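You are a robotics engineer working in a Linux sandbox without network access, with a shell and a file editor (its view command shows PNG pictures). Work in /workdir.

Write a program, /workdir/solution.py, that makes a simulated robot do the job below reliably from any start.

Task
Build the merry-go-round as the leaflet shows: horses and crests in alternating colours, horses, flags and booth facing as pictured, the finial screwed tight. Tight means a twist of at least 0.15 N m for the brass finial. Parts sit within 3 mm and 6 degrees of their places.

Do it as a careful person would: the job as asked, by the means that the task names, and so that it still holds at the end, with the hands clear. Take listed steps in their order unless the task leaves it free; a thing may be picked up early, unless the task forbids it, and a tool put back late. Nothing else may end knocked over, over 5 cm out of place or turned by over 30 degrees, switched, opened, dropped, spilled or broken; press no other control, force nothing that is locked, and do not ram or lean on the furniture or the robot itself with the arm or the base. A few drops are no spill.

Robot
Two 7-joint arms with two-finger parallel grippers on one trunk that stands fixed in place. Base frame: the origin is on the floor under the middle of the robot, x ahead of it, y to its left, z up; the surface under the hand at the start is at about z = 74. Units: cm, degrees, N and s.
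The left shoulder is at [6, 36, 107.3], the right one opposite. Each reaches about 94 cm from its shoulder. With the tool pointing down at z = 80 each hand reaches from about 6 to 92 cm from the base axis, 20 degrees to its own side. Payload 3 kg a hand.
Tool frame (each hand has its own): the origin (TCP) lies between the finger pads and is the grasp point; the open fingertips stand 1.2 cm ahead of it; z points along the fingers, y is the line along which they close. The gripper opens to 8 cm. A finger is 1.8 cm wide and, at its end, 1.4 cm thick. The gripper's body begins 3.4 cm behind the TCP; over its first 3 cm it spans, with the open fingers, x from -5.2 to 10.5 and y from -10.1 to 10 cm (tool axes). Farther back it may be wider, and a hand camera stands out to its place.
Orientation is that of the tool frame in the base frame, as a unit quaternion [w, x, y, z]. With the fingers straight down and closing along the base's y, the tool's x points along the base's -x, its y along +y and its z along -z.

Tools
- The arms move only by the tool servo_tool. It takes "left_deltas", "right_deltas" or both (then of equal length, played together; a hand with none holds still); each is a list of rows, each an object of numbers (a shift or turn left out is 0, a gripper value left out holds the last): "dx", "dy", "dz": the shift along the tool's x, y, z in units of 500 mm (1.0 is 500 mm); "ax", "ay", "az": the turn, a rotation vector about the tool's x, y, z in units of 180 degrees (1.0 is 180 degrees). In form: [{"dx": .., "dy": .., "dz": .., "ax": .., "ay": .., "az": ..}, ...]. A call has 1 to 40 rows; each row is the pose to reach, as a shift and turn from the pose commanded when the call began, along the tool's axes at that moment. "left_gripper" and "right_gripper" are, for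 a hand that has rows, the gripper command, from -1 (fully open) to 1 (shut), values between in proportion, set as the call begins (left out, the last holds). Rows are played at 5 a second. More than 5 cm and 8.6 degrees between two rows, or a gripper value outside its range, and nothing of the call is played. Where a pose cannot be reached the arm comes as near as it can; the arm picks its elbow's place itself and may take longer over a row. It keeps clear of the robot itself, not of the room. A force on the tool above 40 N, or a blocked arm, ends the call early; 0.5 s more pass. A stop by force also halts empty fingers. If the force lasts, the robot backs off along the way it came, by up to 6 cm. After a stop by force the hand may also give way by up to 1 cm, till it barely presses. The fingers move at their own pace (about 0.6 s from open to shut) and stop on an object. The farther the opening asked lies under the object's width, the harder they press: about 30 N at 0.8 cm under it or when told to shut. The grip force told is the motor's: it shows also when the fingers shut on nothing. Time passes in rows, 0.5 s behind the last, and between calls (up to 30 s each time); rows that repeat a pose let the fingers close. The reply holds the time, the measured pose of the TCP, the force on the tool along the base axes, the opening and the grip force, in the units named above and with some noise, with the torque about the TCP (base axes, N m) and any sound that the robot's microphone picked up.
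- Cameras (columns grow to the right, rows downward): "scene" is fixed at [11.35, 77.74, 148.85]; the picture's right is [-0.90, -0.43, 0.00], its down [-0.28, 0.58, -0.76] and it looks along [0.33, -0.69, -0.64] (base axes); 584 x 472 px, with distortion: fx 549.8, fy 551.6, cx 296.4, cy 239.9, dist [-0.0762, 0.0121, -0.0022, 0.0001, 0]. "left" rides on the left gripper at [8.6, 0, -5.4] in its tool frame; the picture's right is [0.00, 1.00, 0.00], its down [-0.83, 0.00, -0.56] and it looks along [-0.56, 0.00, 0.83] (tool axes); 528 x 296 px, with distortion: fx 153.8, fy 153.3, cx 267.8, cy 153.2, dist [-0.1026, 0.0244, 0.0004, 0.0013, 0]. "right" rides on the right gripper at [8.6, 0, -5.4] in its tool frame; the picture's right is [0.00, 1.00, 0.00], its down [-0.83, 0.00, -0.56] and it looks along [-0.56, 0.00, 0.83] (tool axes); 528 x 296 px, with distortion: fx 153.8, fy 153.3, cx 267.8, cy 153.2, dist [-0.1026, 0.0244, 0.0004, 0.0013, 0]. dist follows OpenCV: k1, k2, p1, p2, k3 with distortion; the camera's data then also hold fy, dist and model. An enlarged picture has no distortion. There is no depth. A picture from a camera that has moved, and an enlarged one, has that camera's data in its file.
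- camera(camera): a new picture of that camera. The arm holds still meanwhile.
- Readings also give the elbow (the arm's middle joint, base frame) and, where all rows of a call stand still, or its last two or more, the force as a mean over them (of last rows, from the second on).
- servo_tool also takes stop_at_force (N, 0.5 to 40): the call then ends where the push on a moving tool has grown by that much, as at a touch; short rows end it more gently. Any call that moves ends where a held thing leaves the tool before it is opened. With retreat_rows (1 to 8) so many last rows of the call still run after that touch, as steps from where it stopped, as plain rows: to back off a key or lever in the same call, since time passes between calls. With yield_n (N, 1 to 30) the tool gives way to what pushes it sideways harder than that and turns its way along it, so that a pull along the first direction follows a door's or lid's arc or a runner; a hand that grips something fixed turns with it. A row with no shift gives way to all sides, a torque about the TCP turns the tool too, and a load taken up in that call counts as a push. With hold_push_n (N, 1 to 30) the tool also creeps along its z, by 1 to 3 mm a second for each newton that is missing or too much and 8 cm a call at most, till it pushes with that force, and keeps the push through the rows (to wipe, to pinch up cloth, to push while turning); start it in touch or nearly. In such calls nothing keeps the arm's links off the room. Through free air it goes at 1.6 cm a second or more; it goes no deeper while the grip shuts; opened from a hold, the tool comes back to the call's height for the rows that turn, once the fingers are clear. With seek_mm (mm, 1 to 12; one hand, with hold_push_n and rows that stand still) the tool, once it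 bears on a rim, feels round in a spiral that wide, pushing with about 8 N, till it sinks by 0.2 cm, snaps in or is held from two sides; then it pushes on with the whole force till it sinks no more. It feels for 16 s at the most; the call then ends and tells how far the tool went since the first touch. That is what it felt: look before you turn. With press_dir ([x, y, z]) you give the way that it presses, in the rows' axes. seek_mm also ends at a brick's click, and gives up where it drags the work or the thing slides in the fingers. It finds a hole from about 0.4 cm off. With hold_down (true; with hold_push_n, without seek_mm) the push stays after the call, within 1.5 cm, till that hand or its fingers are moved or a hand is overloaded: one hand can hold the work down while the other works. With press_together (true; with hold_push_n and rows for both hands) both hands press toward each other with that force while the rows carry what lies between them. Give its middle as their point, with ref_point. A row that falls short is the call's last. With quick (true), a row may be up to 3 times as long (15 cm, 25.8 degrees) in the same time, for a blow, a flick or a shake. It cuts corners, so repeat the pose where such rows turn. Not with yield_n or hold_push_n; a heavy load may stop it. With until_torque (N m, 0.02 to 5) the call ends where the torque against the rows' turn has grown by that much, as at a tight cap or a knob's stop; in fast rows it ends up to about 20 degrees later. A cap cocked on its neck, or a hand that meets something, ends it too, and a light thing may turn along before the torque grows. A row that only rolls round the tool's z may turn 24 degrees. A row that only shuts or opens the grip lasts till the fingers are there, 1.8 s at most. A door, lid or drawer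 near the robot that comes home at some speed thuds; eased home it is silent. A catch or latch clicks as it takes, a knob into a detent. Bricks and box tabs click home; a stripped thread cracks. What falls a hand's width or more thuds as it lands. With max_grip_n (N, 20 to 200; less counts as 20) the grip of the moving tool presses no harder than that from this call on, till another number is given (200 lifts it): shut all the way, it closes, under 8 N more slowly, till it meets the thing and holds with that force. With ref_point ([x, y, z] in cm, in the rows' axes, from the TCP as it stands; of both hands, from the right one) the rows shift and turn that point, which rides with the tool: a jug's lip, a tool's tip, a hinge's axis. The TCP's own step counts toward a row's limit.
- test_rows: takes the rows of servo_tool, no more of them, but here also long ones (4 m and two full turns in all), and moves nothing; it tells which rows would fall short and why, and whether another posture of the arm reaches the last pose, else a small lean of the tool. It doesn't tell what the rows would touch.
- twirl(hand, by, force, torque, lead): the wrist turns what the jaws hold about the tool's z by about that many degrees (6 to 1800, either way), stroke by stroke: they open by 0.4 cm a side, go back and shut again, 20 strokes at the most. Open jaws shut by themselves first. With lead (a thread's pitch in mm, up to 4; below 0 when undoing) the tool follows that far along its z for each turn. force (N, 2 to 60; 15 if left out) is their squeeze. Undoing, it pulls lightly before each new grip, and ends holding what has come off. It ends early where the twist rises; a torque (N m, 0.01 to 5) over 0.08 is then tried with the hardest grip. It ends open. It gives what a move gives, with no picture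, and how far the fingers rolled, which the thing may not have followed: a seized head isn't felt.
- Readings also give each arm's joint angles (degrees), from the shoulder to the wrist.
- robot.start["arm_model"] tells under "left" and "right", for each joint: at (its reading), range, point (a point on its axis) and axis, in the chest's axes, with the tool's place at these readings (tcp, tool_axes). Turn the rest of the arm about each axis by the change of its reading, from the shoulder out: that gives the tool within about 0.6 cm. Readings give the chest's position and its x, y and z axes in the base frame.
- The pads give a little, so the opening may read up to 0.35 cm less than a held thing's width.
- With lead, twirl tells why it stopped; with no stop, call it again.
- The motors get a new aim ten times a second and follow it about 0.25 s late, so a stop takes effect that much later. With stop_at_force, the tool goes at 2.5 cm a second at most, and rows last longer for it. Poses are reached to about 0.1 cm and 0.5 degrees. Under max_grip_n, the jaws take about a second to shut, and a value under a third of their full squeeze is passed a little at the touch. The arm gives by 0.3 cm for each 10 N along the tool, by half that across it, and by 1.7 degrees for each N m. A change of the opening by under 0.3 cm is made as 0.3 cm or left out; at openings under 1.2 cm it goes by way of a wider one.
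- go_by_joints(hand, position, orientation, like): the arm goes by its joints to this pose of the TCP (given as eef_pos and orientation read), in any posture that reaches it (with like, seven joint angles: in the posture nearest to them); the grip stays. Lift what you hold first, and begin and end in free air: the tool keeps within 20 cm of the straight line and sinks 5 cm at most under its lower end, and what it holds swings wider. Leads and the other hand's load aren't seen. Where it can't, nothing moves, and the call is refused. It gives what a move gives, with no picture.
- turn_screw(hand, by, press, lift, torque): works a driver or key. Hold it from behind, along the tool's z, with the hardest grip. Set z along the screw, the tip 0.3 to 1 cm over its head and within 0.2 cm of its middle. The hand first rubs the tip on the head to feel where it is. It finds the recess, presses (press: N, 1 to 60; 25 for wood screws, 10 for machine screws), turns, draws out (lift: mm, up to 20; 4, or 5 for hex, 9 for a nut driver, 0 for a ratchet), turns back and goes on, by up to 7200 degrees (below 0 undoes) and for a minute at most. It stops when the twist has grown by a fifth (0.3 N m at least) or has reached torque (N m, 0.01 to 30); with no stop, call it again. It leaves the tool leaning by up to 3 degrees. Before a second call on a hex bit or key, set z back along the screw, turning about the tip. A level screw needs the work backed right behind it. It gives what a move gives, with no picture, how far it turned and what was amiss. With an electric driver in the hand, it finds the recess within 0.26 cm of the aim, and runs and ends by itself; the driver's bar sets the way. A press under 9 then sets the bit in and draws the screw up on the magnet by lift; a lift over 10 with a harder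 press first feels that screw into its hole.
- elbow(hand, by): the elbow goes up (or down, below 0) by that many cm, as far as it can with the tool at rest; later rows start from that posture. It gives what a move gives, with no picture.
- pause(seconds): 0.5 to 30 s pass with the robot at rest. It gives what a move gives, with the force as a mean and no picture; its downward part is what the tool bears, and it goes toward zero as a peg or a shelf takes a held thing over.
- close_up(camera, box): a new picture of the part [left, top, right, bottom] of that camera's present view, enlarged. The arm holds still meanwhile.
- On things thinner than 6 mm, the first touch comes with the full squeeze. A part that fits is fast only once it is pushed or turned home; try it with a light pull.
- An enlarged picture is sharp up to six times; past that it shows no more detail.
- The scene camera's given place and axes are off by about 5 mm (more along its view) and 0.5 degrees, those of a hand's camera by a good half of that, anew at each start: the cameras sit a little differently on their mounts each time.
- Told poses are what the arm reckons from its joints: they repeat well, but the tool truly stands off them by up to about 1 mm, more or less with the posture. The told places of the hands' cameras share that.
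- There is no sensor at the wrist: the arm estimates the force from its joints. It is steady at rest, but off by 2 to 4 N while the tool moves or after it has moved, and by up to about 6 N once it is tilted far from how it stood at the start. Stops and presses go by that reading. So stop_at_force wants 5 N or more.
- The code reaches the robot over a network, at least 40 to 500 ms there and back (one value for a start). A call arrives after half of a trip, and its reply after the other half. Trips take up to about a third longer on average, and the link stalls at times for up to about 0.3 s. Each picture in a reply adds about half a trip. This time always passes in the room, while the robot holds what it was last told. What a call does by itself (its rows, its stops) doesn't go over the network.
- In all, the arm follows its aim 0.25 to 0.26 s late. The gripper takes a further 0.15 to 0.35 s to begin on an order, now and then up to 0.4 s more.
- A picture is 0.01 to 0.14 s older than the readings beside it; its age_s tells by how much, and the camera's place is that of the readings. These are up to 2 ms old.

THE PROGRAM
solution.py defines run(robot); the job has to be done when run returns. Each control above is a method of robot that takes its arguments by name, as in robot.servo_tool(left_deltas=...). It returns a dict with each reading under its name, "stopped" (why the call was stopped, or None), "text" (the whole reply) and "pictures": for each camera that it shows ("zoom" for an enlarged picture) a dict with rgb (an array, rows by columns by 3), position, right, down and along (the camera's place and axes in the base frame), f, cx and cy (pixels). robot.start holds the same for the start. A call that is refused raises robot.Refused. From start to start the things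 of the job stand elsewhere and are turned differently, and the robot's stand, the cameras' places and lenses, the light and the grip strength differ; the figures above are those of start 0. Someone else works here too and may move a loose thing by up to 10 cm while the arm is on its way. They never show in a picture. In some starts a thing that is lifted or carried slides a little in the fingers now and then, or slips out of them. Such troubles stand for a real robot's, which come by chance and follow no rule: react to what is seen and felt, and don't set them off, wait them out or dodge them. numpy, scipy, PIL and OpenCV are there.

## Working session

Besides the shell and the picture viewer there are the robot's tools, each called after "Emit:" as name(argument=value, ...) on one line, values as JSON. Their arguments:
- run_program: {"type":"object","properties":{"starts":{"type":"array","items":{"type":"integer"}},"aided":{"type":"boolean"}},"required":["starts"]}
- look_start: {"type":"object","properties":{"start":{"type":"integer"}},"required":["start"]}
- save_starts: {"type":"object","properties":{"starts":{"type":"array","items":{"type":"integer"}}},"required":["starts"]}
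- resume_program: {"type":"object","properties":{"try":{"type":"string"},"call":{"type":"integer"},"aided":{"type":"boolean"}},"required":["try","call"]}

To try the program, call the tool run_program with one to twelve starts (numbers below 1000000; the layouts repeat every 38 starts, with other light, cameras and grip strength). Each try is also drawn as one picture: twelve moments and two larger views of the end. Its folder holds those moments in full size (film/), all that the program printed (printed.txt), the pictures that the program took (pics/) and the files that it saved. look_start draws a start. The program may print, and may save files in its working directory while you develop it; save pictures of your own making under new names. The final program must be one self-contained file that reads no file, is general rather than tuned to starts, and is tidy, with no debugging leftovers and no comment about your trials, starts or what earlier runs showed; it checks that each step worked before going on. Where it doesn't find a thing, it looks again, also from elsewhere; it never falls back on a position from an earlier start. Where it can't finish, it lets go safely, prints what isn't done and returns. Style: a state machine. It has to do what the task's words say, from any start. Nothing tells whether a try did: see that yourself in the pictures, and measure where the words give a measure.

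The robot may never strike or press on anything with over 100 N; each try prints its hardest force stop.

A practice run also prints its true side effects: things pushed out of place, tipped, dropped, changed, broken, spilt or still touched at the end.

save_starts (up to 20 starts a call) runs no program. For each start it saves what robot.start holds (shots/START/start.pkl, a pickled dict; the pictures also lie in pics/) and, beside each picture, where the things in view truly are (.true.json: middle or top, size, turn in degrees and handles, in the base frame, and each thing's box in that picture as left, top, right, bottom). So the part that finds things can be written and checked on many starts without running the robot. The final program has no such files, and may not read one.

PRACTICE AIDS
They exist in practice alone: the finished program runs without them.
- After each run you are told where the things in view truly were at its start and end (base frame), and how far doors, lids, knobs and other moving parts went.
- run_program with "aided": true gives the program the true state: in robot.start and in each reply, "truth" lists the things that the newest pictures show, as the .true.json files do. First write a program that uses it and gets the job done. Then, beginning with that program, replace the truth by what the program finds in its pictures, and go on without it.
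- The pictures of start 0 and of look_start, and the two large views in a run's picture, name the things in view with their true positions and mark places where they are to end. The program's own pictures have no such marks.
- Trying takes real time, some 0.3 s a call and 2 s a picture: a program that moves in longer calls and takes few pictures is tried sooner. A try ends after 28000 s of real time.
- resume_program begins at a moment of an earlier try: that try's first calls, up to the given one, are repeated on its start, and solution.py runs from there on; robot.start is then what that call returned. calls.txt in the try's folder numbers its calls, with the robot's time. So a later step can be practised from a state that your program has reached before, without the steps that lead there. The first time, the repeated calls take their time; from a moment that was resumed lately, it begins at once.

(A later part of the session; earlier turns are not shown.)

```bash
cd /workdir && cat src/00_head.py src/10_geo.py src/15_parts.py
```

```text
"""Builds the toy merry-go-round of the leaflet with two arms and their hand cameras.

Every part has a small model. Parts are found by colour, and their poses are measured by fitting
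the models' edges to enlarged pictures: before each grasp, in the hand over the seat, and again
once let go. A state machine takes the parts to their seats in the leaflet's order.

Lengths are in cm and angles in degrees. A pose is a 4 x 4 matrix. A part's frame has its origin
in the middle of its underside, with z up and x to the right as one looks at its front.
"""
from contextlib import suppress
from dataclasses import dataclass, field, replace
from enum import Enum, auto
from functools import cached_property, lru_cache
from itertools import islice, product

import cv2
import numpy as np
from scipy.ndimage import gaussian_filter1d, maximum_filter
from scipy.spatial import Delaunay, cKDTree
from scipy.spatial.transform import Rotation


# ---------------------------------------------------------------- poses

def shift(x=0.0, y=0.0, z=0.0):
    pose = np.eye(4)
    pose[:3, 3] = x, y, z
    return pose


def turn(x=0.0, y=0.0, z=0.0):
    """The turn by a rotation vector in degrees."""
    pose = np.eye(4)
    pose[:3, :3] = cv2.Rodrigues(np.radians([x, y, z], dtype=float))[0]
    return pose


def twist(six):
    return shift(*six[:3]) @ turn(*six[3:])


def untwist(pose):
    return np.r_[pose[:3, 3], Rotation.from_matrix(pose[:3, :3]).as_rotvec(degrees=True)]


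def inv(pose):
    return np.linalg.inv(pose)


def carry(pose, points):
    return np.asarray(points, float) @ pose[:3, :3].T + pose[:3, 3]


def standing(x, y, z, yaw=0.0):
    return shift(x, y, z) @ turn(z=yaw)


def raised(pose, by):
    return shift(z=by) @ pose


def yaw_of(pose):
    return float(np.degrees(np.arctan2(pose[1, 0], pose[0, 0])))


def tilt_of(pose):
    return float(np.degrees(np.arccos(np.clip(pose[2, 2], -1, 1))))


def lies(pose):
    return tilt_of(pose) > 45


def apart(pose, other):
    """The distance and the angle between two poses."""
    step = untwist(inv(pose) @ other)
    return norm(step[:3]), norm(step[3:])


def near(pose, other, distance, angle):
    return bool(np.all(np.array(apart(pose, other)) <= (distance, angle)))


def wrap(angle, period=360.0):
    return (angle + period / 2) % period - period / 2


def norm(vector):
    return float(np.linalg.norm(vector))


def unit(vectors):
    return vectors / np.maximum(np.linalg.norm(vectors, axis=-1, keepdims=True), 1e-12)


def grid(*axes):
    return np.stack(np.meshgrid(*axes, indexing="ij"), -1).reshape(-1, len(axes)).astype(float)


# ---------------------------------------------------------------- shapes

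# Hues as log(red / green), log(blue / green); thin or blurred patches look paler.
PAINTS = {
    "red": [(0.45, 0.0), (0.62, -0.2), (0.75, 0.0), (1.0, 0.0)],
    "yellow": [(0.17, -0.58), (0.23, -0.8), (0.24, -1.05)], "green": [(-0.26, -0.47)],
    "teal": [(-0.25, -0.06), (-0.55, -0.02), (-0.85, 0.0)], "blue": [(-0.08, 0.22), (-0.25, 0.42), (-0.5, 0.58)],
    "brown": [(0.4, -0.42), (0.45, -0.72), (0.55, -1.0)],
    "wood": [(0.145, -0.275), (0.08, -0.16)], "grey": [(0.0, -0.02)],
}
PAINT = {name: number for number, name in enumerate(PAINTS)}


class Shape:
    """Triangles that hide what is behind them, and the edges and dabs of paint that may show.

    An edge has two ends, the normals of the two faces at it, and a weight for the case that both
    faces are seen; on the outline of the shape it always counts in full.
    """

    def __init__(self, triangles=(), ends=(), normals=(), crease=(), dabs=(), paints=()):
        self.triangles = np.reshape(triangles, (-1, 3, 3)).astype(float)
        self.ends = np.reshape(ends, (-1, 2, 3)).astype(float)
        self.normals = np.reshape(normals, (-1, 2, 3)).astype(float)
        self.crease = np.array(crease, float)
        self.dabs = np.reshape(dabs, (-1, 3)).astype(float)
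        self.paints = np.array(paints, int)

    def __add__(self, other):
        return joined([self, other])

    def at(self, pose):
        return Shape(carry(pose, self.triangles), carry(pose, self.ends),
                     self.normals @ pose[:3, :3].T, self.crease, carry(pose, self.dabs), self.paints)

    def lowest(self, pose):
        return float(carry(pose, self.triangles)[..., 2].min())

    @cached_property
    def skin(self):
        """Points all over the surface, about half a centimetre apart."""
        points = [np.zeros((0, 3))]
        for a, b, c in self.triangles:
            count = int(max(norm(b - a), norm(c - a), norm(c - b)) / 0.3) + 1
            shares = grid(*[np.linspace(0, 1, count + 1)] * 2)
            points.append(a + shares[shares.sum(1) < 1.001] @ np.array([b - a, c - a]))
        points = np.concatenate(points)
        points = points[np.argsort(-np.linalg.norm(points - points.mean(0), axis=1))]
        return points[np.unique(np.floor(points / 0.45 + 0.3), axis=0, return_index=True)[1]]

    @cached_property
    def middle(self):
        corners = self.triangles.reshape(-1, 3)
        return (corners.min(0) + corners.max(0)) / 2

    @cached_property
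    def radius(self):
        return float(np.linalg.norm(self.triangles - self.middle, axis=2).max())


def joined(shapes):
    shapes = [Shape(), *shapes]
    return Shape(*(np.concatenate([getattr(shape, key) for shape in shapes])
                   for key in ("triangles", "ends", "normals", "crease", "dabs", "paints")))


def sixfold(shape):
    return joined(shape.at(turn(z=60 * k)) for k in range(6))


def ring(radius, count=48, start=0.0):
    angles = np.radians(start + np.arange(count) * 360 / count)
    return radius * np.c_[np.cos(angles), np.sin(angles)]


def hexagon(across_flats):
    """With corners on the y axis."""
    return ring(across_flats / np.sqrt(3), 6, 30)


def rectangle(x0, x1, y0, y1):
    return np.array([[x0, y0], [x1, y0], [x1, y1], [x0, y1]], float)


def centred(width, depth):
    return rectangle(-width / 2, width / 2, -depth / 2, depth / 2)


def mirrored(right_half):
    return [*right_half, *((-x, z) for x, z in reversed(right_half) if x)]


def filled(outline, z):
    corners = outline[Delaunay(outline, qhull_options="QJ").simplices]
    contour = outline.astype(np.float32)
    corners = corners[[cv2.pointPolygonTest(contour, tuple(c.mean(0)), False) > 0 for c in corners]]
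    return np.concatenate([corners, np.full((len(corners), 3, 1), z)], axis=2)


def loft(*levels, crease=1.0):
    """A body through anticlockwise outlines at rising heights, given as (outline, z)."""
    rings = np.array([np.c_[outline, np.full(len(outline), z)] for outline, z in levels])
    after = np.roll(rings, -1, axis=1)
    sides = unit(np.cross(after[1:] - rings[:-1], rings[1:] - after[:-1]))
    up = np.broadcast_to([0.0, 0.0, 1.0], rings[:1].shape)
    bands = np.concatenate([-up, sides, up])
    ends = np.concatenate([np.stack([rings, after], 2), np.stack([rings[:-1], rings[1:]], 2)])
    normals = np.concatenate([np.stack([bands[:-1], bands[1:]], 2),
                              np.stack([np.roll(sides, 1, axis=1), sides], 2)]).reshape(-1, 2, 3)
    triangles = [np.stack([rings[:-1], after[:-1], after[1:]], 2).reshape(-1, 3, 3),
                 np.stack([rings[:-1], after[1:], rings[1:]], 2).reshape(-1, 3, 3),
                 filled(*levels[0]), filled(*levels[-1])]
    sharp = (normals[:, 0] * normals[:, 1]).sum(1) < 0.85
    return Shape(np.concatenate(triangles), ends, normals, sharp * crease)


def prism(outline, z0, z1, crease=1.0):
    return loft((outline, z0), (outline, z1), crease=crease)


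def lathe(*profile, count=32, crease=1.0):
    return loft(*((ring(radius, count), z) for radius, z in profile), crease=crease)


def line(outline, z=0.0, closed=True):
    """A line drawn on a face that looks up."""
    points = np.c_[outline, np.full(len(outline), z)]
    ends = np.stack([points, np.roll(points, -1, axis=0)], 1)[:None if closed else -1]
    return Shape((), ends, np.broadcast_to([0.0, 0.0, 1.0], ends.shape), np.ones(len(ends)))


def dabs(paint, places, z=0.0):
    return Shape(dabs=np.c_[places, np.full(len(places), z)], paints=[PAINT[paint]] * len(places))


def cut_out(outline, thickness, face):
    """A flat upright piece with an outline in x and z, painted alike on both faces."""
    front = face.at(shift(z=thickness / 2))
    body = prism(np.array(outline, float), -thickness / 2, thickness / 2)
    return (body + front + front.at(np.diag([1.0, 1.0, -1.0, 1.0]))).at(turn(x=90))


def socket(length, width, height, wall=0.32, bevel=0.125):
    """Four walls round an opening of that length and width, bevelled on the inside."""
    def wall_piece(span, inner):
        section = np.array([[inner, 0], [inner + wall, 0], [inner + wall, height],
                            [inner + bevel, height], [inner, height - bevel]])
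        return prism(section, -span / 2, span / 2, crease=0.5).at(turn(x=90))

    side, end = wall_piece(length + 2 * wall, width / 2), wall_piece(width, length / 2)
    return side.at(turn(z=90)) + side.at(turn(z=-90)) + end + end.at(turn(z=180))


# ---------------------------------------------------------------- the parts

def pointing_down(x, y, z, yaw=0.0, lean=0.0):
    """The tool at a point, its camera towards -x at yaw 0; a lean lowers the camera."""
    return standing(x, y, z, yaw) @ turn(y=180 - lean)


# Grip forces in N. With the middle one the fingers slide on the tight finial before the plinth turns along.
FULL_GRIP, SCREW_GRIP, LIGHT_GRIP = 200, 32, 20


@dataclass
class Grip:
    """The tool's pose in a part's frame."""
    pose: np.ndarray
    width: float
    cost: float
    loose: bool              # it serves only to stand the part up or to lay it elsewhere
    grazes: bool = False     # the fingers all but touch what the part lies on
    force: float = FULL_GRIP


def grips(point, width, yaws, leans=(0,), backs=(0.0,), loose=False):
    """Grips with the pads' middle at a point, or drawn back from it to keep off the table."""
    return [Grip(pointing_down(*point, yaw, lean) @ shift(z=-0.4 - back), width,
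                 abs(lean) / 40 + 2 * back, loose) for yaw, lean, back in product(yaws, leans, backs)]


def hub_grips(height, width, yaws):
    """Grips on a part's hub from straight above, and leaning ones for where it stands far off."""
    leaning = grips((0, 0, height), width, yaws, (-30, -15, 15, 30), (0.2,))
    return grips((0, 0, height), width, yaws) + [replace(grip, cost=grip.cost + 1) for grip in leaning]


def lengthwise(length):
    """Loose grips on both ends of a part that lies on its side."""
    return [Grip(turn(x=-90) @ grip.pose, length, grip.cost, True)
            for grip in grips((0, -length / 2, 0), length, BY_FACES, (-40, -20, 0, 20), (0, 0.6))]


def by_edges(x, z, width, thickness, leans, slant=0.0, loose=False):
    """Grips on a flat part that lies on its face, closing across it at a slant to its x."""
    def offset(yaw, lean):
        reach = 0.45 * (1 + abs(np.cos(np.radians(lean))) + abs(np.sin(np.radians(lean))))
        return np.sign(lean * (yaw - 180)) * (reach + 0.1 - thickness / 2)

    return [Grip(shift(x, 0, z) @ turn(y=-slant) @ pointing_down(0, offset(yaw, lean), 0, yaw, lean) @ shift(z=-0.4),
                 width, 3.0, loose, True) for yaw in BY_ENDS for lean in leans]


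def anyhow(thickness, pinches, spots):
    """Light, loose grips on a flat part that has tumbled: across it at (x, z, width, slant), or on its faces at (x, z)."""
    leans = -120, -90, -60, 60, 90, 120
    across = [by_edges(x, z, width, thickness, leans, slant, True) for x, z, width, slant in pinches]
    faces = [grips((x, 0, z), thickness, BY_FACES, range(-150, 181, 30), loose=True) for x, z in spots]
    return [replace(grip, cost=3.5, force=LIGHT_GRIP) for some in across + faces for grip in some]


def booth_grips():
    """Grips on the walls, or light ones on the sharp eaves; also off centre, for a booth that lies."""
    return [Grip(standing(0, 0, z, yaw) @ pointing_down(-np.sign(lean) * out, 0, 0, 0, lean) @ shift(z=-0.4),
                 width + eaves, abs(lean) / 40 + 2 * out + 3 * eaves, abs(lean) == 90,
                 force=LIGHT_GRIP if eaves else FULL_GRIP)
            for width, yaws in ((2.6, BY_ENDS), (2.0, BY_FACES)) for z, eaves in ((2.3, 0.0), (3.6, 0.4))
            for yaw, lean, out in product(yaws, (0, -90, *SLANTS, 90), (0, 0.4, 0.75))]


def pole_grips(lean):
    """Grips on a flag's pole, so low that the finger comes away under the pennant."""
    height = min(5.38 - 1.5 / np.sin(np.radians(abs(lean))), 3.6)
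    return grips((-0.65, 0, height), 0.5, BY_ENDS, (lean,), (0, 0.4))


@dataclass(eq=False)
class Kind:
    """What is known of a sort of thing before it is seen."""
    name: str
    shape: Shape
    period: float = 360.0        # the turn after which it looks the same
    grips: list = field(default_factory=list)
    entry: float = 0.0           # how far above its seat it comes free
    holder: "Kind" = None
    tilts: tuple = ()            # at which it can lie on its side
    play: tuple = ()             # the turns about x and y by which it can lean in its socket, either way
    doubts: tuple = (0,)         # turns after which it looks nearly the same
    marks: tuple = tuple(PAINTS)  # the paints by which it is looked for

    def rests(self):
        """Its poses at rest with its middle over the origin, the upright one first."""
        poses = [turn(x=tilt) @ shift(*-self.shape.middle) for tilt in (0, *self.tilts)]
        return [raised(pose, -self.shape.lowest(pose)) for pose in poses]

    def tumbles(self):
        """Poses with its middle at the origin and any side up."""
        tilts = [(tilt, yaw) for tilt in range(0, 181, 30) for yaw in
                 np.linspace(0, self.period, 1 + round(self.period / 33 * np.sin(np.radians(tilt))), endpoint=False)]
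        return [turn(x=tilt) @ turn(z=yaw) @ shift(*-self.shape.middle) for tilt, yaw in tilts]

    def spun(self, pose, angle):
        """A pose turned about the plumb line through its middle."""
        middle = shift(*carry(pose, self.shape.middle))
        return middle @ turn(z=angle) @ inv(middle) @ pose

    def alike(self, pose):
        return [pose @ turn(z=angle) for angle in np.arange(0, 360, self.period)]

    def mistakable(self, pose):
        poses = [pose @ turn(z=angle) for angle in self.doubts]
        return [raised(other, self.shape.lowest(pose) - self.shape.lowest(other)) for other in poses]


def plinth_shape():
    peg = loft((hexagon(2.0), 2.2), (hexagon(2.0), 5.6), (hexagon(1.7), 5.8), crease=0.4)
    sockets = [socket(2.64, 2.04, 0.98).at(BOOTH_SEAT)] + [socket(2.44, 0.44, 0.98).at(s) for s in FLAG_SEATS]
    lawn = [p for p in grid(np.linspace(-7, 7, 6), np.linspace(-7.5, 6.5, 6)) if norm(p) > 5]
    return (prism(rectangle(-8.48, 8.48, -11.48, 8.07), 0, 1.6, crease=0.5) + peg + joined(sockets)
            + lathe((4.23, 1.6), (4.23, 2.2), count=48) + dabs("wood", ring(3.2, 12), 2.2)
            + dabs("green", lawn + [(-2.8, -10.5), (-2.8, -9)], 1.6))


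def disc_shape(radius, thickness, hub_radius, height, hole, paint, socket_shape):
    return (lathe((radius, 0), (radius, thickness), count=72) + sixfold(socket_shape)
            + lathe((hub_radius, thickness), (hub_radius, height)) + line(hexagon(hole), height)
            + dabs(paint, ring(hub_radius - 0.3, 12), height)
            + dabs(paint, ring(hub_radius, 12), (thickness + height) / 2)
            + dabs("wood", np.r_[ring(3.5, 6), ring(radius - 1, 6)], thickness))


def canopy_shape():
    slope = shift(5.8, 0, 0.4) @ turn(y=25.5)
    seam = line([(0, 0), (-4.85, 0)], closed=False).at(slope)
    stripe = dabs("red", [(-0.8, 0), (-2.5, 0)]).at(turn(z=15) @ slope)
    return (lathe((5.8, 0), (5.8, 0.4), (1.4, 2.5), (1.4, 3.5), count=48) + line(ring(0.36, 12), 3.5)
            + sixfold(seam + seam.at(turn(z=30)) + stripe) + dabs("red", ring(0.9, 6), 3.5)
            + sixfold(dabs("grey", [(-0.8, 0), (-2.5, 0)]).at(turn(z=45) @ slope)))


def column_shape():
    head = loft((hexagon(1.6), 6.4), (hexagon(1.6), 7.7), (hexagon(1.25), 7.9), crease=0.6)
    bands = [lathe((1.71, z - 0.18), (1.71, z + 0.18)) for z in (2.0, 3.9, 5.8)]
    return (lathe((1.7, 0), (1.7, 6.4)) + head + joined(bands)
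            + lathe((0.3, 7.9), (0.3, 11.0), (0.18, 11.1), count=12, crease=0)
            + joined(dabs("yellow", ring(1.7, 12), z) for z in (1.0, 2.95, 4.85))
            + dabs("yellow", ring(1.35, 6), 6.4))


def horse_shape(coat):
    outline = [
        (-0.45, 0), (0.45, 0), (0.6, 0.15), (0.6, 0.96), (0.3, 0.96), (0.3, 2.88), (0.97, 3.03),
        (1.75, 2.8), (1.63, 2.1), (1.94, 2.05), (2.07, 3.05), (1.42, 3.3), (1.48, 3.66),
        (1.79, 4.51), (2.21, 4.31), (2.43, 4.6), (1.58, 5.6), (1.48, 5.27), (1.34, 5.29),
        (0.87, 4.21), (0.3, 4.34), (0.3, 7.8), (-0.3, 7.8), (-0.3, 4.34), (-0.8, 4.25),
        (-1.38, 3.93), (-1.39, 4.01), (-1.95, 4.01), (-2.29, 3.23), (-2.09, 2.85), (-1.51, 3.51),
        (-1.38, 3.25), (-1.67, 2.35), (-2.29, 1.79), (-2.07, 1.55), (-1.35, 2.08), (-0.72, 2.96),
        (-0.3, 2.89), (-0.3, 0.96), (-0.6, 0.96), (-0.6, 0.15)]
    hide = [(-1.0, 3.7), (-1.1, 3.2), (-1.3, 2.6), (-0.6, 3.25), (0, 3.1), (0.6, 3.25), (1.0, 3.5),
            (1.1, 3.9), (1.4, 4.4), (1.6, 4.8)]
    return cut_out(outline, 0.6, dabs(coat, hide) + dabs("yellow", [(0, z) for z in (2.1, 5.0, 5.7, 6.4, 7.1)]))


def crest_shape(paint):
    outline = mirrored([(0.85, 0), (1.0, 0.15), (1.0, 0.75), (3.2, 0.75), (3.2, 1.85), (3.07, 2.2),
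                        (2.8, 2.42), (2.4, 2.5), (2.0, 2.42), (1.72, 2.25), (1.45, 2.67),
                        (1.03, 2.96), (0.55, 3.14), (0, 3.2)])
    oval = line(ring(1, 16) * (0.9, 0.76) + (0, 2.0)) + line([(-3.2, 0.96), (3.2, 0.96)], closed=False)
    ground = mirrored([(2.9, 1.2), (2.2, 1.2), (1.3, 1.17), (2.4, 2.1), (1.3, 2.2), (0.9, 2.7)])
    return cut_out(outline, 0.4, oval + dabs(paint, ground))


def flag_shape():
    outline = [(-1.1, 0), (1.1, 0), (1.2, 0.1), (1.2, 0.94), (-0.4, 0.94), (-0.4, 5.2), (2.1, 6.1),
               (-0.4, 7.0), (-0.4, 7.2), (-0.9, 7.2), (-0.9, 0.94), (-1.2, 0.94), (-1.2, 0.1)]
    return cut_out(outline, 0.4, line([(-0.4, 5.2), (-0.4, 7.0)], closed=False)
                   + dabs("brown", [(0, 5.7), (0, 6.1), (0, 6.5), (0.6, 6.1), (1.2, 6.1)])
                   + dabs("yellow", [(-0.65, z) for z in (2, 3.5, 5, 6.5)]))


def booth_shape():
    body = prism(centred(2.6, 2.0), 0, 3.75) + loft((centred(3.0, 2.4), 3.75), (centred(1.2, 0.02), 4.75), crease=0.6)
    pane = grid((-0.5, 0, 0.5), (2.1, 2.4, 2.7))
    window = line(rectangle(-0.8, 0.8, 1.85, 2.95), 1) + dabs("blue", pane, 1)
    walls = dabs("wood", pane, -1) + joined(dabs("wood", pane[::2], side).at(turn(y=90)) for side in (-1.3, 1.3))
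    return (body + (window + walls).at(turn(x=90))
            + dabs("red", grid((-1.05, 0, 1.05), (-0.6, 0, 0.6)), 4.25) + dabs("red", centred(2.7, 2.05), 3.92))


def finial_shape():
    return (lathe((0.9, 0), (0.9, 0.9), count=24) + lathe((1.29, 0.9), (1.29, 1.9), count=24)
            + lathe((1.1, 1.9), (0.89, 2.3), (0.6, 2.53), (0.3, 2.62), count=24, crease=0.5)
            + lathe((0.3, 2.62), (0.3, 2.93), (0.08, 3.32), count=12, crease=0)
            + dabs("yellow", ring(0.9, 6), 0.4) + dabs("yellow", ring(1.29, 8), 1.4)
            + dabs("yellow", ring(0.89, 6), 2.3))


def mat_shape():
    inside, outside = np.linspace(-12, 12, 5), np.linspace(-10, 10, 3)
    return (prism(centred(MAT_SIDE, MAT_SIDE), 0, MAT_HEIGHT, crease=0.3) + dabs("grey", grid(inside, inside), MAT_HEIGHT)
            + dabs("wood", np.r_[grid((-15.5, 15.5), outside), grid(outside, (-15.5, 15.5))]))


def leaflet_shape():
    plan = rectangle(9.4, 15.3, 1.3, 8.0)
    sheet = (prism(rectangle(-21, 21, 0, 29.7), -0.3, 0, crease=0.3) + line(plan)
             + dabs("green", [(12.3, 1.9), (14.6, 2), (-3, 2.4), (-17.5, 21.5), (-13.5, 21)])
             + dabs("grey", grid((-19.5, -10, 4.5, 19), (2, 6, 12))))
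    return sheet.at(shift(z=0.7) @ turn(x=60)) + dabs("wood", grid(np.linspace(-18, 18, 7), (-2.5,)))


MAT_SIDE, MAT_HEIGHT = 27.6, 0.7
BOOTH_SEAT = shift(-6.2, -9.5, 1.6)
FLAG_SEATS = shift(6.0, -9.9, 1.6), shift(0.8, -9.9, 1.6)
HORSE_SEATS = [turn(z=60 * k) @ shift(0, -5.4, 0.6) for k in range(6)]
CREST_SEATS = [turn(z=60 * k) @ shift(0, -6.8, 0.5) for k in range(6)]
ALL_ROUND, BY_FLATS, BY_ENDS, BY_FACES = range(0, 360, 15), range(30, 360, 60), (90, 270), (0, 180)
SLANTS, STEEP = (*range(-65, -25, 5), *range(25, 70, 5)), (-65, -60, 45, 50, 55, 60, 65)

MAT = Kind("mat", mat_shape(), 90)
LEAFLET = Kind("leaflet", leaflet_shape())
HORSE_HOLDER = Kind("horse holder", socket(1.24, 0.64, 0.9), 180)
CREST_HOLDER = Kind("crest holder", socket(2.04, 0.44, 0.7), 180)
FLAG_HOLDER = Kind("flag holder", socket(2.44, 0.44, 0.9), 180)
PLINTH = Kind("plinth", plinth_shape(), grips=hub_grips(4.2, 2.0, BY_FLATS))
PLATFORM = Kind("platform", disc_shape(7.6, 0.6, 1.8, 2.2, 2.04, "red", HORSE_HOLDER.shape.at(HORSE_SEATS[0])),
                60, hub_grips(1.7, 3.6, ALL_ROUND), entry=3.6)
DECK = Kind("upper deck", disc_shape(8.0, 0.5, 1.7, 1.6, 1.64, "yellow", CREST_HOLDER.shape.at(CREST_SEATS[0])),
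            60, hub_grips(1.55, 3.4, ALL_ROUND), entry=4.7)
CANOPY = Kind("canopy", canopy_shape(), 60, hub_grips(3.4, 2.8, ALL_ROUND), entry=4.2)
COLUMN = Kind("column", column_shape(), 60,
              hub_grips(7.6, 1.6, BY_FLATS) + grips((0, 0, 5.0), 3.4, ALL_ROUND, (45, 50, 55), loose=True),
              entry=1.4, tilts=(90,), doubts=(0, 15, 30, 45))
HORSES = [Kind(f"{name} horse", horse_shape(coat),
               grips=grips((0, 0, 6.85), 0.6, BY_ENDS) + grips((0, 0, 6.9), 0.6, BY_ENDS, SLANTS)
               + by_edges(0, 6.9, 0.6, 0.6, STEEP)
               + anyhow(0.6, [(0, 6.9, 0.6, 0), (0, 0.3, 1.2, 0), (-0.1, 3.1, 4.36, 0), (0, 3.03, 4.35, -29),
                              (0.1, 3.14, 5.49, 32), (-0.24, 3.57, 5.44, 50)], [(0, 6.9), (0, 0.6)]),
               entry=0.9, holder=HORSE_HOLDER, tilts=(90,), play=((0, 5.5),), doubts=(0, 180))
          for name, coat in (("white", "grey"), ("brown", "brown"))]
CRESTS = [Kind(f"{paint} crest", crest_shape(paint), 180,
               grips((0, 0, 2.2), 0.4, BY_FACES, backs=(0, 1.15))
               + grips((0, 0, 2.5), 0.4, BY_FACES, (-45, 45), (0, 0.5, 0.9))
               + grips((0, 0, 1.6), 6.4, BY_ENDS, loose=True)
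               + grips((0, 0, 1.5), 6.4, BY_ENDS, SLANTS, (0.8,), loose=True)
               + by_edges(0, 1.7, 6.4, 0.4, STEEP, loose=True)
               + anyhow(0.4, [(0, 1.5, 6.4, 0), (0, -0.3, 2.0, 0), (0, 1.6, 3.2, 90), (2.45, 1.62, 1.75, 90)],
                        [(0, 1.3), (2.3, 1.5)]),
               entry=0.7, holder=CREST_HOLDER, tilts=(90,), play=((8, 0), (34, 0))) for paint in ("blue", "teal")]
FINIAL = Kind("finial", finial_shape(), 30,
              grips((0, 0, 1.45), 2.58, range(0, 360, 30)) + lengthwise(3.3)
              + grips((0, 0, 1.45), 2.58, BY_ENDS, (-115, -100, -85, *SLANTS, 85, 100, 115), (0, 0.2, 0.7), loose=True),
              entry=0.7, tilts=(90, 130, 67))
BOOTH = Kind("booth", booth_shape(), grips=booth_grips() + lengthwise(4.8),
             entry=1.0, tilts=(88,), doubts=(0, 90, 180, 270), marks=("red",))
FLAG = Kind("flag", flag_shape(),
            grips=[grip for lean in SLANTS if abs(lean) >= 30 for grip in pole_grips(lean)]
            + by_edges(-0.65, 3.2, 0.5, 0.4, STEEP)
            + anyhow(0.4, [(-0.65, 3.2, 0.5, 0), (0, 0.47, 2.4, 0), (0.6, 6.1, 3.0, 0), (0.7, 0.47, 0.94, 90)],
                     [(0, 0.6), (0.2, 6.1)]),
            entry=1.0, holder=FLAG_HOLDER, tilts=(90,), play=((4.5, 0),), doubts=(0, 180))

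DISCS = PLATFORM, DECK, CANOPY

# The kinds of one form, with their number, by the side of the plinth on which they are laid out.
KIT = {"left": [([MAT], 1), ([PLATFORM], 1), ([CANOPY], 1), (HORSES, 6)],
       "right": [([MAT], 1), ([DECK], 1), ([COLUMN], 1), (CRESTS, 6), ([FLAG], 2), ([BOOTH], 1), ([FINIAL], 1)]}


def family_of(kind):
    return next((kinds for kinds in (HORSES, CRESTS) if kind in kinds), [kind])
```

```bash
cd /workdir && cat src/20_fit.py src/30_arm.py
```

```text
# ---------------------------------------------------------------- pictures

FAINT_EDGE = 0.025


def hues(rgb):
    log = np.log(rgb.astype(np.float32) + 8)
    return log[..., ::2] - log[..., 1:2]


class View:
    """A picture with its lens, the pose of the hand that took it, and the camera's mount."""

    def __init__(self, picture, tool, mount, gap, cast=(0.0, 0.0)):
        self.rgb = np.ascontiguousarray(picture["rgb"])
        self.tool, self.mount, self.gap, self.cast = tool, mount, gap, np.float32(cast)
        self.focal = np.array([picture["f"], picture.get("fy", picture["f"])], float)
        self.centre = np.array([picture["cx"], picture["cy"]], float) - 0.5
        self.dist = np.array(picture.get("dist", np.zeros(5)), float)
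        self.size = np.array(self.rgb.shape[1::-1])

    @property
    def camera(self):
        return self.tool @ self.mount

    @cached_property
    def log(self):
        return np.log(cv2.GaussianBlur(self.rgb.astype(np.float32), (0, 0), 0.6) + 20)

    @cached_property
    def pyramid(self):
        """At halving sizes: two channels for the way that edges run, then one for each paint."""
        smooth = cv2.GaussianBlur(self.log, (0, 0), 0.6)
        grey = smooth.mean(2, keepdims=True)
        smooth = np.concatenate([grey, 1.7 * (smooth - grey)], axis=2)
        gx, gy = (cv2.Sobel(smooth, -1, *order, scale=0.125) for order in ((1, 0), (0, 1)))
        xx, xy, yy = (gx * gx).sum(2), (gx * gy).sum(2), (gy * gy).sum(2)
        edges = np.stack([xx - yy, 2 * xy], -1) / (xx + yy + 2 * FAINT_EDGE ** 2)[..., None]
        hue = hues(cv2.GaussianBlur(self.rgb, (0, 0), 0.7)) - self.cast
        off = np.stack([np.min([((hue - np.float32(h)) ** 2).sum(2) for h in samples], axis=0)
                        for samples in PAINTS.values()], -1)
        likeness = np.exp((off.min(2, keepdims=True) - off) / 0.02)
        levels = [np.concatenate([edges, likeness / likeness.sum(2, keepdims=True)], axis=2)]
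        while len(levels) < 6:
            levels.append(cv2.pyrDown(levels[-1]))
        return levels

    def scale(self, point):
        """Pixels for each centimetre at a point."""
        return self.focal[0] / max(norm(carry(inv(self.camera), point)), 1.0)

    def level(self, point, blur):
        return int(np.clip(np.round(np.log2(max(blur * self.scale(point), 1))), 0, 5))

    def feature(self, level, pixels, channels):
        image = self.pyramid[level]
        column, row = np.moveaxis(np.rint(pixels / 2 ** level).astype(int), -1, 0)
        return image[np.clip(row, 0, len(image) - 1), np.clip(column, 0, image.shape[1] - 1), channels]

    def project(self, points):
        in_camera = carry(inv(self.camera), points)
        flat = in_camera[..., :2] / np.maximum(in_camera[..., 2:], 1e-3)
        if self.dist.any():
            k1, k2, p1, p2, _ = self.dist
            x, y = flat[..., 0], flat[..., 1]
            r2 = np.minimum(x * x + y * y, 6.0)
            gain = 1 + k1 * r2 + k2 * r2 * r2
            flat = np.stack([x * gain + 2 * p1 * x * y + p2 * (r2 + 2 * x * x),
                             y * gain + 2 * p2 * x * y + p1 * (r2 + 2 * y * y)], -1)
        return flat * self.focal + self.centre

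    def frames(self, points, margin=3):
        pixels = self.project(points)
        return ((pixels >= margin) & (pixels <= self.size - 1 - margin)).all(-1)

    def shows(self, points, triangles):
        """Which points are in the picture and not behind one of the triangles."""
        shown = self.frames(points)
        if shown.any() and len(triangles):
            to_camera = inv(self.camera)
            shown[shown] = ~hidden(carry(to_camera, points[shown]), carry(to_camera, triangles))
        return shown

    def sample(self, pixels):
        return cv2.remap(self.log, pixels.astype(np.float32), None, cv2.INTER_LINEAR,
                         borderMode=cv2.BORDER_REPLICATE)


def scene_view(picture):
    camera = shift(*picture["position"])
    camera[:3, :3] = Rotation.from_matrix(np.c_[picture["right"], picture["down"], picture["along"]]).as_matrix()
    return View(picture, camera, np.eye(4), None)


def is_low(view):
    """Whether a camera looks so flat over the table that it tells distances badly."""
    return view.camera[2, 2] > -0.6


def rib_shift(before, after, local):
    """By how much the ribs of the finial, held at a pose in the hand, have turned between two views."""
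    angles = np.radians(np.arange(-60, 60, 0.25))
    axis = carry(local, (0, 0, 1.4))
    points = np.array([axis + np.c_[1.27 * np.cos(angles), -1.27 * np.sin(angles), np.full(len(angles), z)]
                       for z in (-0.3, -0.1, 0.1, 0.3)])
    strips = [view.sample(view.project(carry(view.tool, points))).mean((0, 2)) for view in (before, after)]
    first, second = (strip - gaussian_filter1d(strip, 12) for strip in strips)
    return max(range(-8, 25), key=lambda step: first[40:-40] @ np.roll(second, -step)[40:-40]) / 4


def hidden(points, triangles):
    """Which points lie behind a triangle, all given in the camera's frame."""
    flat, corners = points[:, :2] / points[:, 2:], triangles[..., :2] / np.maximum(triangles[..., 2:], 1e-3)
    triangles = triangles[((corners.max(1) >= flat.min(0)) & (corners.min(1) <= flat.max(0))).all(1)]
    if len(points) > 60 and len(points) * len(triangles) > 3e5:
        behind = np.zeros(len(points), bool)
        for half in np.array_split(flat[:, np.ptp(flat, axis=0).argmax()].argsort(), 2):
            behind[half] = hidden(points[half], triangles)
        return behind
    planes = np.cross(np.roll(triangles, -1, axis=1), np.roll(triangles, -2, axis=1))
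    volume = (triangles[:, 0] * planes[:, 0]).sum(1)
    usable = np.abs(volume) > 1e-6
    planes = (planes[usable] / volume[usable, None, None]).astype(np.float32)
    nearer = (points - 0.06 * unit(points)).astype(np.float32)
    u, v, w = (nearer @ planes[:, k].T for k in range(3))
    return ((np.minimum(np.minimum(u, v), w) > -1e-6) & (u + v + w > 1)).any(1)


# ---------------------------------------------------------------- fitting shapes to pictures

class Sight:
    """What a view shows of a shape at a pose: spots along its edges, and dabs of its paint."""

    STEP = 0.5

    def __init__(self, shape, pose, view, cover, spacing=4.0):
        self.view, self.pose = view, pose
        ends = carry(pose, shape.ends)
        rays = unit(ends.mean(1) - view.camera[:3, 3])
        facing = (shape.normals @ pose[:3, :3].T * rays[:, None]).sum(2) < 0
        weight = np.where(facing.all(1), shape.crease, facing.any(1))
        length = np.linalg.norm(np.diff(view.project(ends), axis=1)[:, 0], axis=1)
        counts = ((weight > 0) & (length > 0.7)) * np.clip(np.round(length / spacing), 1, 150).astype(int)
        edge = np.repeat(np.arange(len(counts)), counts)
        share = (np.arange(len(edge)) - np.repeat(np.cumsum(counts) - counts, counts) + 0.5) / counts[edge]
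        along = ends[edge, 1] - ends[edge, 0]
        points = np.concatenate([ends[edge, 0] + share[:, None] * along, carry(pose, shape.dabs)])
        shown = view.shows(points, np.concatenate([carry(pose, shape.triangles), cover]))
        on_edge, on_dab = shown[:len(edge)], shown[len(edge):]
        self.spots, self.dabs = points[:len(edge)][on_edge], points[len(edge):][on_dab]
        self.weight = (weight[edge] * np.minimum(length[edge] / counts[edge] / spacing, 1))[on_edge]
        self.paints = shape.paints[on_dab]
        self.pixels = view.project(self.spots)
        self.along = unit(view.project(self.spots + 0.01 * unit(along[on_edge])) - self.pixels)
        self.across = self.along[:, ::-1] * (-1, 1)

    def moves(self, points, poses):
        """How the points' pixels change as the shape takes each of these poses."""
        local = carry(inv(self.pose), points)
        return np.array([self.view.project(carry(pose, local)) for pose in poses]) - self.view.project(points)

    def match(self, nudged, steps, blur):
        """Sums of edge and paint likeness for steps in the parameters that nudge the pose so."""
        view, count = self.view, len(self.spots)
        points = np.concatenate([self.spots, self.dabs])
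        if not len(points):
            return np.zeros((2, len(steps)))
        pixels = view.project(points) + np.tensordot(steps, self.moves(points, nudged) / NUDGE, 1)
        level = view.level(points.mean(0), blur)
        x, y = self.across.T
        edges = (view.feature(level, pixels[:, :count], 0) @ (self.weight * (x * x - y * y))
                 + view.feature(level, pixels[:, :count], 1) @ (self.weight * 2 * x * y))
        paint = view.feature(max(level - 1, 0), pixels[:, count:], 2 + self.paints).sum(1)
        return np.array([edges * max(1, 2 ** level / 2.5), paint])

    def scan(self, reach):
        """Measures how strong an edge runs at each offset across the spots."""
        self.offsets = np.arange(-reach - 3, reach + 3.01, self.STEP)
        across = self.pixels[:, None] + self.offsets[:, None] * self.across[:, None]
        profile = sum(self.view.sample(across + side * self.along[:, None]) for side in (-1.5, 0, 1.5)) / 3
        slope = gaussian_filter1d(profile, 1.0, axis=1, order=1, mode="nearest") / self.STEP
        grey = slope.mean(2, keepdims=True)
        self.strength = np.sqrt(grey[..., 0] ** 2 + 3 * ((slope - grey) ** 2).sum(2))

    def nearest_edges(self, expected, width):
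        """For each spot the offset of a clear edge near the expected one, and its clearness."""
        strength = self.strength
        peak = np.zeros(strength.shape, bool)
        peak[:, 1:-1] = (strength[:, 1:-1] > strength[:, :-2]) & (strength[:, 1:-1] >= strength[:, 2:])
        clear = peak * strength ** 2 / (strength ** 2 + FAINT_EDGE ** 2)
        merit = clear * np.sqrt(strength) / (1 + ((self.offsets - expected[:, None]) / width) ** 2)
        rows, best = np.arange(len(peak)), np.clip(merit.argmax(1), 1, peak.shape[1] - 2)
        low, top, high = (strength[rows, best + k] for k in (-1, 0, 1))
        between = np.clip(0.5 * (low - high) / np.minimum(low - 2 * top + high, -1e-9), -0.5, 0.5)
        return self.offsets[best] + self.STEP * between, clear[rows, best]


NUDGE = 1e-3
RANDOM = np.random.default_rng(0)


@dataclass
class Fit:
    """Parameters that put a shape on its picture, with the shares of edges and paint that agree."""
    values: np.ndarray = None
    edges: float = 0.0
    paint: float = 0.0
    support: float = 0.0
    dabs: int = 0
    pose: np.ndarray = None

    @property
    def merit(self):
        paint = (self.paint * self.dabs + 0.5) / (self.dabs + 1)
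        return (self.edges + 0.5 * paint) * self.support / (self.support + 10)

    @property
    def is_sure(self):
        return self.edges > 0.62 and self.merit > 0.9

    @property
    def is_fair(self):
        return self.edges > 0.42 and self.merit > 0.62


def best(fits, bias=0.0):
    """The fit that explains the most, with a bias for the first. Edges that one of them hides count as half seen."""
    fits = list(fits)
    most = max(found.support for found in fits) + 1e-9
    return max(fits, key=lambda found: found.merit + bias * (found is fits[0])
               - max(found.edges - 0.5, 0) * (1 - found.support / most))


class Problem:
    """Shapes seen in views, as (shape, view, cover), whose poses follow from some parameters."""

    def __init__(self, sightings, poses_for, spread):
        self.sightings, self.poses_for, self.spread = sightings, poses_for, np.array(spread, float)

    def sights(self, values, spacing):
        """Each sight, with its poses for a small change of each parameter."""
        nudged = zip(*(self.poses_for(values + NUDGE * step) for step in np.eye(len(values))))
        return [(Sight(shape, pose, view, cover, spacing), poses)
                for (shape, view, cover), pose, poses in zip(self.sightings, self.poses_for(values), nudged)]

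    def best_step(self, values, steps, blur, penalty=0.0):
        sights = self.sights(values, 6.0)
        edges, paint = sum(sight.match(nudged, steps, blur) for sight, nudged in sights)
        scores = (edges / (sum(sight.weight.sum() for sight, _ in sights) + 15)
                  + 0.6 * paint / (sum(len(sight.dabs) for sight, _ in sights) + 3) - penalty)
        return values + steps[scores.argmax()], float(scores.max())

    def search(self, values, spread):
        """Narrows down on the best match by ever smaller random steps."""
        shape, view, _ = self.sightings[0]
        scale = view.scale(carry(self.poses_for(values)[0], shape.middle))
        spread = np.array(spread, float)
        while True:
            blur = 0.4 * norm(spread * np.repeat([1, np.radians(shape.radius) / 2], 3))
            steps = RANDOM.normal(size=(500, 6)) * spread * (np.arange(500) > 0)[:, None]
            values, _ = self.best_step(values, steps, blur, 0.003 * (((values + steps) / self.spread) ** 2).sum(1))
            spread *= 0.5
            if blur * scale < 2:
                return values

    def adjust(self, values, reaches=(4, 2.5, 2)):
        """Draws the spots onto the edges near them by robust least squares."""
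        for reach in reaches:
            sights = [(sight, nudged) for sight, nudged in self.sights(values, 4.0) if len(sight.spots)]
            if not sights:
                return Fit(values)
            slopes = np.concatenate([(s.moves(s.spots, nudged) * s.across).sum(2).T / NUDGE for s, nudged in sights])
            sights = [sight for sight, _ in sights]
            weight = np.concatenate([sight.weight for sight in sights])
            cuts = np.cumsum([len(sight.spots) for sight in sights])[:-1]
            for sight in sights:
                sight.scan(reach)
            step = np.zeros(len(values))
            for width in reach / 2 * np.linspace(1, 0.5, 5):
                expected = slopes @ step
                offset, clear = np.concatenate(
                    [s.nearest_edges(e, width) for s, e in zip(sights, np.split(expected, cuts))], axis=1)
                trust = 0.5 * weight * clear / (1 + ((offset - expected) / (0.6 * width)) ** 2) ** 2
                step = np.linalg.solve(slopes.T @ (slopes * trust[:, None]) + np.diag(self.spread ** -2),
                                       slopes.T @ (trust * offset) - values / self.spread ** 2)
            values = values + step
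        agreeing = (weight * clear * (np.abs(offset - slopes @ step) < 1)).sum()
        paint = np.concatenate([s.view.feature(0, s.view.project(s.dabs), 2 + s.paints) for s in sights])
        return Fit(values, agreeing / weight.sum(), paint.sum() / max(len(paint), 1), weight.sum(), len(paint))


def posing(sightings, pose, spread, frame=None):
    """The problem of one shape's pose, which may be off by a spread in the axes of a frame."""
    frame = shift(*carry(pose, sightings[0][0].middle)) if frame is None else frame
    local = inv(frame) @ pose
    return Problem(sightings, lambda values: [frame @ twist(values) @ local] * len(sightings), spread)


def fit(sightings, pose, spread, frame=None, tries=2):
    """The best fit from the given pose and from searches round it."""
    if not sightings:
        return Fit()
    problem, start = posing(sightings, pose, spread, frame), np.zeros(6)
    fits = [problem.adjust(start)]
    while len(fits) <= tries and (len(fits) == 1 or max(f.edges for f in fits) < 0.7):
        fits.append(problem.adjust(problem.search(start, problem.spread)))
    found = best(fits)
    found.pose = problem.poses_for(found.values)[0]
    return found


# ---------------------------------------------------------------- arms

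SIDE = {"left": 1, "right": -1}
MOUNT = shift(8.6, 0, -5.5) @ turn(y=-34.2) @ turn(z=90)
ARM_LENGTH = 71.8
EMPTY_GAP = 0.12
ROW_UNITS = np.array([50.0, 50.0, 50.0, 180.0, 180.0, 180.0])


def finger_boxes(gap):
    """Rounded boxes in the tool's frame, as (pose, half sizes, radius)."""
    pieces = ((0.9, 0.0, 1.42, -0.8, 1.29, 0.45), (1.05, 0.65, 2.15, -2.0, -0.5, 0.2),
              (1.05, 0.5, 2.75, -3.6, -1.8, 0.2))
    return [(shift(0, side * (gap + y0 + y1) / 2, (z0 + z1) / 2), (x, (y1 - y0) / 2, (z1 - z0) / 2), radius)
            for side in (1, -1) for x, y0, y1, z0, z1, radius in pieces]


PALM = [(shift(z=-5.5), (2.3, 10.2, 2.1), 0.5), (shift(z=-8.25), (3.1, 10.2, 2.25), 0.5),
        (shift(-4.0, 0, -6.05), (1.35, 1.75, 1.95), 0.1)]
BRACKETS = [(shift(9.2, 0, -6.55) @ turn(y=-34.2), (1.15, 1.15, 2.15), 0.1),
            (shift(5.4, 0, -8.3) @ turn(y=-21), (3.0, 0.9, 0.9), 0.1),
            (shift(z=-17), (4.6, 4.6, 7.2), 2.0), (shift(0, 4.5, -13.5), (3.0, 4.5, 2.5), 1.0)]


def box_shape(boxes):
    return joined(prism(centred(2 * x, 2 * y), -z, z).at(pose) for pose, (x, y, z), _ in boxes)


@lru_cache
def hand_triangles(gap):
    return box_shape(finger_boxes(gap) + PALM).triangles


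def pad_shape(gap):
    """The finger pads, whose edges show where the camera sits on the hand."""
    arc = ring(0.5, 12)[:4] + (0.4, 0.79)
    pad = prism(np.array(mirrored([(0.9, -0.44), *arc])), -gap / 2 - 0.925, -gap / 2 - 0.012, crease=0)
    seam = line([(0.45, gap / 2 + 0.925), (-0.79, gap / 2 + 0.925)], 0.9, closed=False)
    pad = pad.at(turn(x=90)) + seam.at(turn(y=90))
    shanks = box_shape([box for box in finger_boxes(gap) if box[0][2, 3] < 0])
    return pad + pad.at(np.diag([1.0, -1.0, 1.0, 1.0])) + Shape(shanks.triangles)


def between(start, end, step, angle, long_way=False):
    """Poses from one to another, easing in and out, no farther apart than a step and an angle."""
    qz, qw = Rotation.from_matrix(end[:3, :3] @ start[:3, :3].T).as_quat()[2:]
    yaw = wrap(np.degrees(2 * np.arctan2(qz, qw)))
    lean = untwist(turn(z=-yaw) @ end @ inv(start))[3:]
    if long_way:
        yaw -= np.copysign(360, yaw)
    travel = end[:3, 3] - start[:3, 3]
    count = int(np.ceil(max(norm(travel) / step, (abs(yaw) + norm(lean)) / angle, 1)))
    speeds = np.r_[0.4, np.ones(count - 1), 0.6] if count > 1 else np.ones(1)
    poses = []
    for share in np.cumsum(speeds) / speeds.sum():
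        pose = turn(z=share * yaw) @ turn(*(share * lean)) @ start
        pose[:3, 3] = start[:3, 3] + share * travel
        poses.append(pose)
    return poses


class Chain:
    """An arm's joints, to tell beforehand where it can go."""

    def __init__(self, model, chest):
        self.at, self.range = np.array(model["at"]), np.array(model["range"])
        self.points, self.axes = np.array(model["point"]), unit(np.array(model["axis"]))
        self.rest = shift(*model["tcp"])
        self.rest[:3, :3] = Rotation.from_matrix(np.array(model["tool_axes"]).T).as_matrix()
        self.chest = chest
        tool, points, _ = self.forward(self.at)
        self.shoulder, self.wrist = points[1], carry(inv(tool), points[4])

    def forward(self, joints):
        """The tool's pose, and a point on each joint's axis with that axis."""
        frame, points, axes = self.chest, [], []
        for point, axis, angle in zip(self.points, self.axes, joints - self.at):
            points.append(carry(frame, point))
            axes.append(frame[:3, :3] @ axis)
            step = turn(*(axis * angle))
            step[:3, 3] = point - step[:3, :3] @ point
            frame = frame @ step
        return frame @ self.rest, np.array(points), np.array(axes)

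    def stretch(self, tool):
        """How far the wrist stands from the shoulder, at the least, for a pose of the tool."""
        x, y, z = carry(inv(tool), self.shoulder)
        return float(np.hypot(np.hypot(x, y) - norm(self.wrist[:2]), z - self.wrist[2]))

    def reaches(self, *tools):
        return max(map(self.stretch, tools)) < ARM_LENGTH

    def follow(self, pose, joints):
        """The joint angles for a pose that the least motion leads to, or None."""
        low, high = self.range.T
        for _ in range(12):
            tool, points, axes = self.forward(joints)
            error = np.r_[(pose[:3, 3] - tool[:3, 3]) / 30, np.radians(untwist(pose @ inv(tool))[3:])]
            if norm(error) < 0.005:
                return joints
            jacobian = np.c_[np.cross(axes, tool[:3, 3] - points) / 30, axes].T
            for _ in range(2):
                change = np.degrees(jacobian.T @ np.linalg.solve(jacobian @ jacobian.T + 1e-3 * np.eye(6), error))
                jacobian[:, ((joints <= low) & (change < 0)) | ((joints >= high) & (change > 0))] = 0
            joints = np.clip(joints + np.clip(change, -15, 15), low, high)
        return None

    def strain(self, joints):
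        """Grows from zero as joints near their limits or the arm stretches out."""
        slack = np.minimum(joints - self.range[:, 0], self.range[:, 1] - joints)
        slack[3] = min(2 * slack[3], (joints[3] - 30) / 2)
        return float((np.maximum(1 - slack / 20, 0) ** 2).sum())

    def trace(self, poses, joints):
        """The joint angles at each pose of a path, or None if the arm cannot follow it."""
        postures = []
        for pose in poses:
            joints = self.follow(pose, joints)
            if joints is None:
                return None
            postures.append(joints)
        return postures


class Dropped(Exception):
    """A part has left the fingers."""


class Arm:
    """One arm with its gripper and camera."""

    def __init__(self, robot, name, readings):
        self.robot, self.name, self.readings = robot, name, readings
        chest = shift(*readings["chest position"])
        chest[:3, :3] = np.array(readings["chest axes"]).T
        self.chain = Chain(robot.start["arm_model"][name], chest)
        self.lens = robot.start["pictures"][name]
        self.mount, self.cast = MOUNT, (0.0, 0.0)
        self.aim, self.load = self.pose, None

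    def read(self, key):
        return np.array(self.readings[f"{self.name}_{key}"], float)

    @property
    def pose(self):
        pose = shift(*self.read("eef_pos"))
        pose[:3, :3] = Rotation.from_quat(np.roll(self.read("orientation"), -1)).as_matrix()
        return pose

    @property
    def joints(self):
        return self.read("joint angles")

    @property
    def gap(self):
        return float(self.read("finger_gap"))

    def call(self, control, **arguments):
        reply = getattr(self.robot, control)(**arguments)
        self.readings.update(reply)
        if self.load and self.gap < EMPTY_GAP:
            self.aim = self.pose
            raise Dropped
        return reply

    def take(self, thing, local):
        self.load, thing.carrier, thing.local = thing, self, local

    def let_go(self, gap):
        if self.load:
            self.load.pass_to(None)
        self.load = None
        self.set_gap(gap)

    def act(self, control, **arguments):
        """Calls a control that moves the arm in its own way."""
        reply = self.call(control, hand=self.name, **arguments)
        self.aim = self.pose
        return reply

    def rows(self, poses):
        """Poses as the argument of a call. Its rows count from the last aim, and may turn past a half turn."""
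        steps = [np.zeros(6)]
        for pose in poses:
            step = untwist(inv(self.aim) @ pose)
            steps.append(min(step, step - np.r_[0, 0, 0, 360 * unit(step[3:])], key=lambda s: norm(s - steps[-1])))
        keys = "dx", "dy", "dz", "ax", "ay", "az"
        return {f"{self.name}_deltas": [dict(zip(keys, (step / ROW_UNITS).tolist())) for step in steps[1:]]}

    def can_follow(self, poses):
        with suppress(self.robot.Refused):
            return "every row is in reach" in self.robot.test_rows(**self.rows(poses[::-1 - len(poses) // 40][::-1]))
        return False

    def play(self, poses, gap=None, **options):
        """Goes through poses; tells why it stopped early, if it did."""
        while poses:
            count = next((i for i, pose in enumerate(poses) if i == 40 or apart(self.aim, pose)[1] > 165), len(poses))
            options.update(self.rows(poses[:count]))
            if gap is not None:
                options[f"{self.name}_gripper"] = float(np.clip(1 - gap / 4, -1, 1))
            stopped = self.call("servo_tool", **options)["stopped"]
            aim, poses = poses[count - 1], poses[count - 1:] if count < len(poses) else []
            self.aim = aim if not stopped and near(aim, self.pose, 0.12, 0.6) else self.pose
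            if stopped or not near(aim, self.pose, 0.8, 4):
                return stopped or "fell short"
        return None

    def move(self, *stops, step=2.0, angle=6.0, **options):
        """Goes straight from stop to stop and comes to rest."""
        poses = [self.aim]
        for stop in stops:
            poses += between(poses[-1], stop, step, angle)
        return self.play(poses[1:] + poses[-1:], **options)

    def set_gap(self, gap, **options):
        return self.play([self.aim] * 3, gap=gap, **options)

    def view_of(self, picture):
        """The camera's axes are told more finely than the tool's."""
        tool = self.pose
        axes = np.c_[picture["right"], picture["down"], picture["along"]]
        tool[:3, :3] = Rotation.from_matrix(axes @ MOUNT[:3, :3].T).as_matrix()
        return View(picture, tool, self.mount, self.gap, self.cast)

    def look(self):
        return self.view_of(self.call("camera", camera=self.name)["pictures"][self.name])

    def look_closely(self, points, margin=1.15):
        """An enlarged picture that holds these points of the base frame."""
        wide = View(self.lens, self.pose, self.mount, self.gap)
        pixels = np.clip(wide.project(np.reshape(points, (-1, 3))), 0, wide.size)
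        low, high = pixels.min(0), pixels.max(0)
        half = wide.size / 2 * np.clip(margin * ((high - low) / wide.size).max(), 1 / 6, 0.8)
        middle = np.clip((low + high) / 2, half, wide.size - half)
        box = np.round(np.r_[middle - half, middle + half]).astype(int).tolist()
        return self.view_of(self.call("close_up", camera=self.name, box=box)["pictures"]["zoom"])
```

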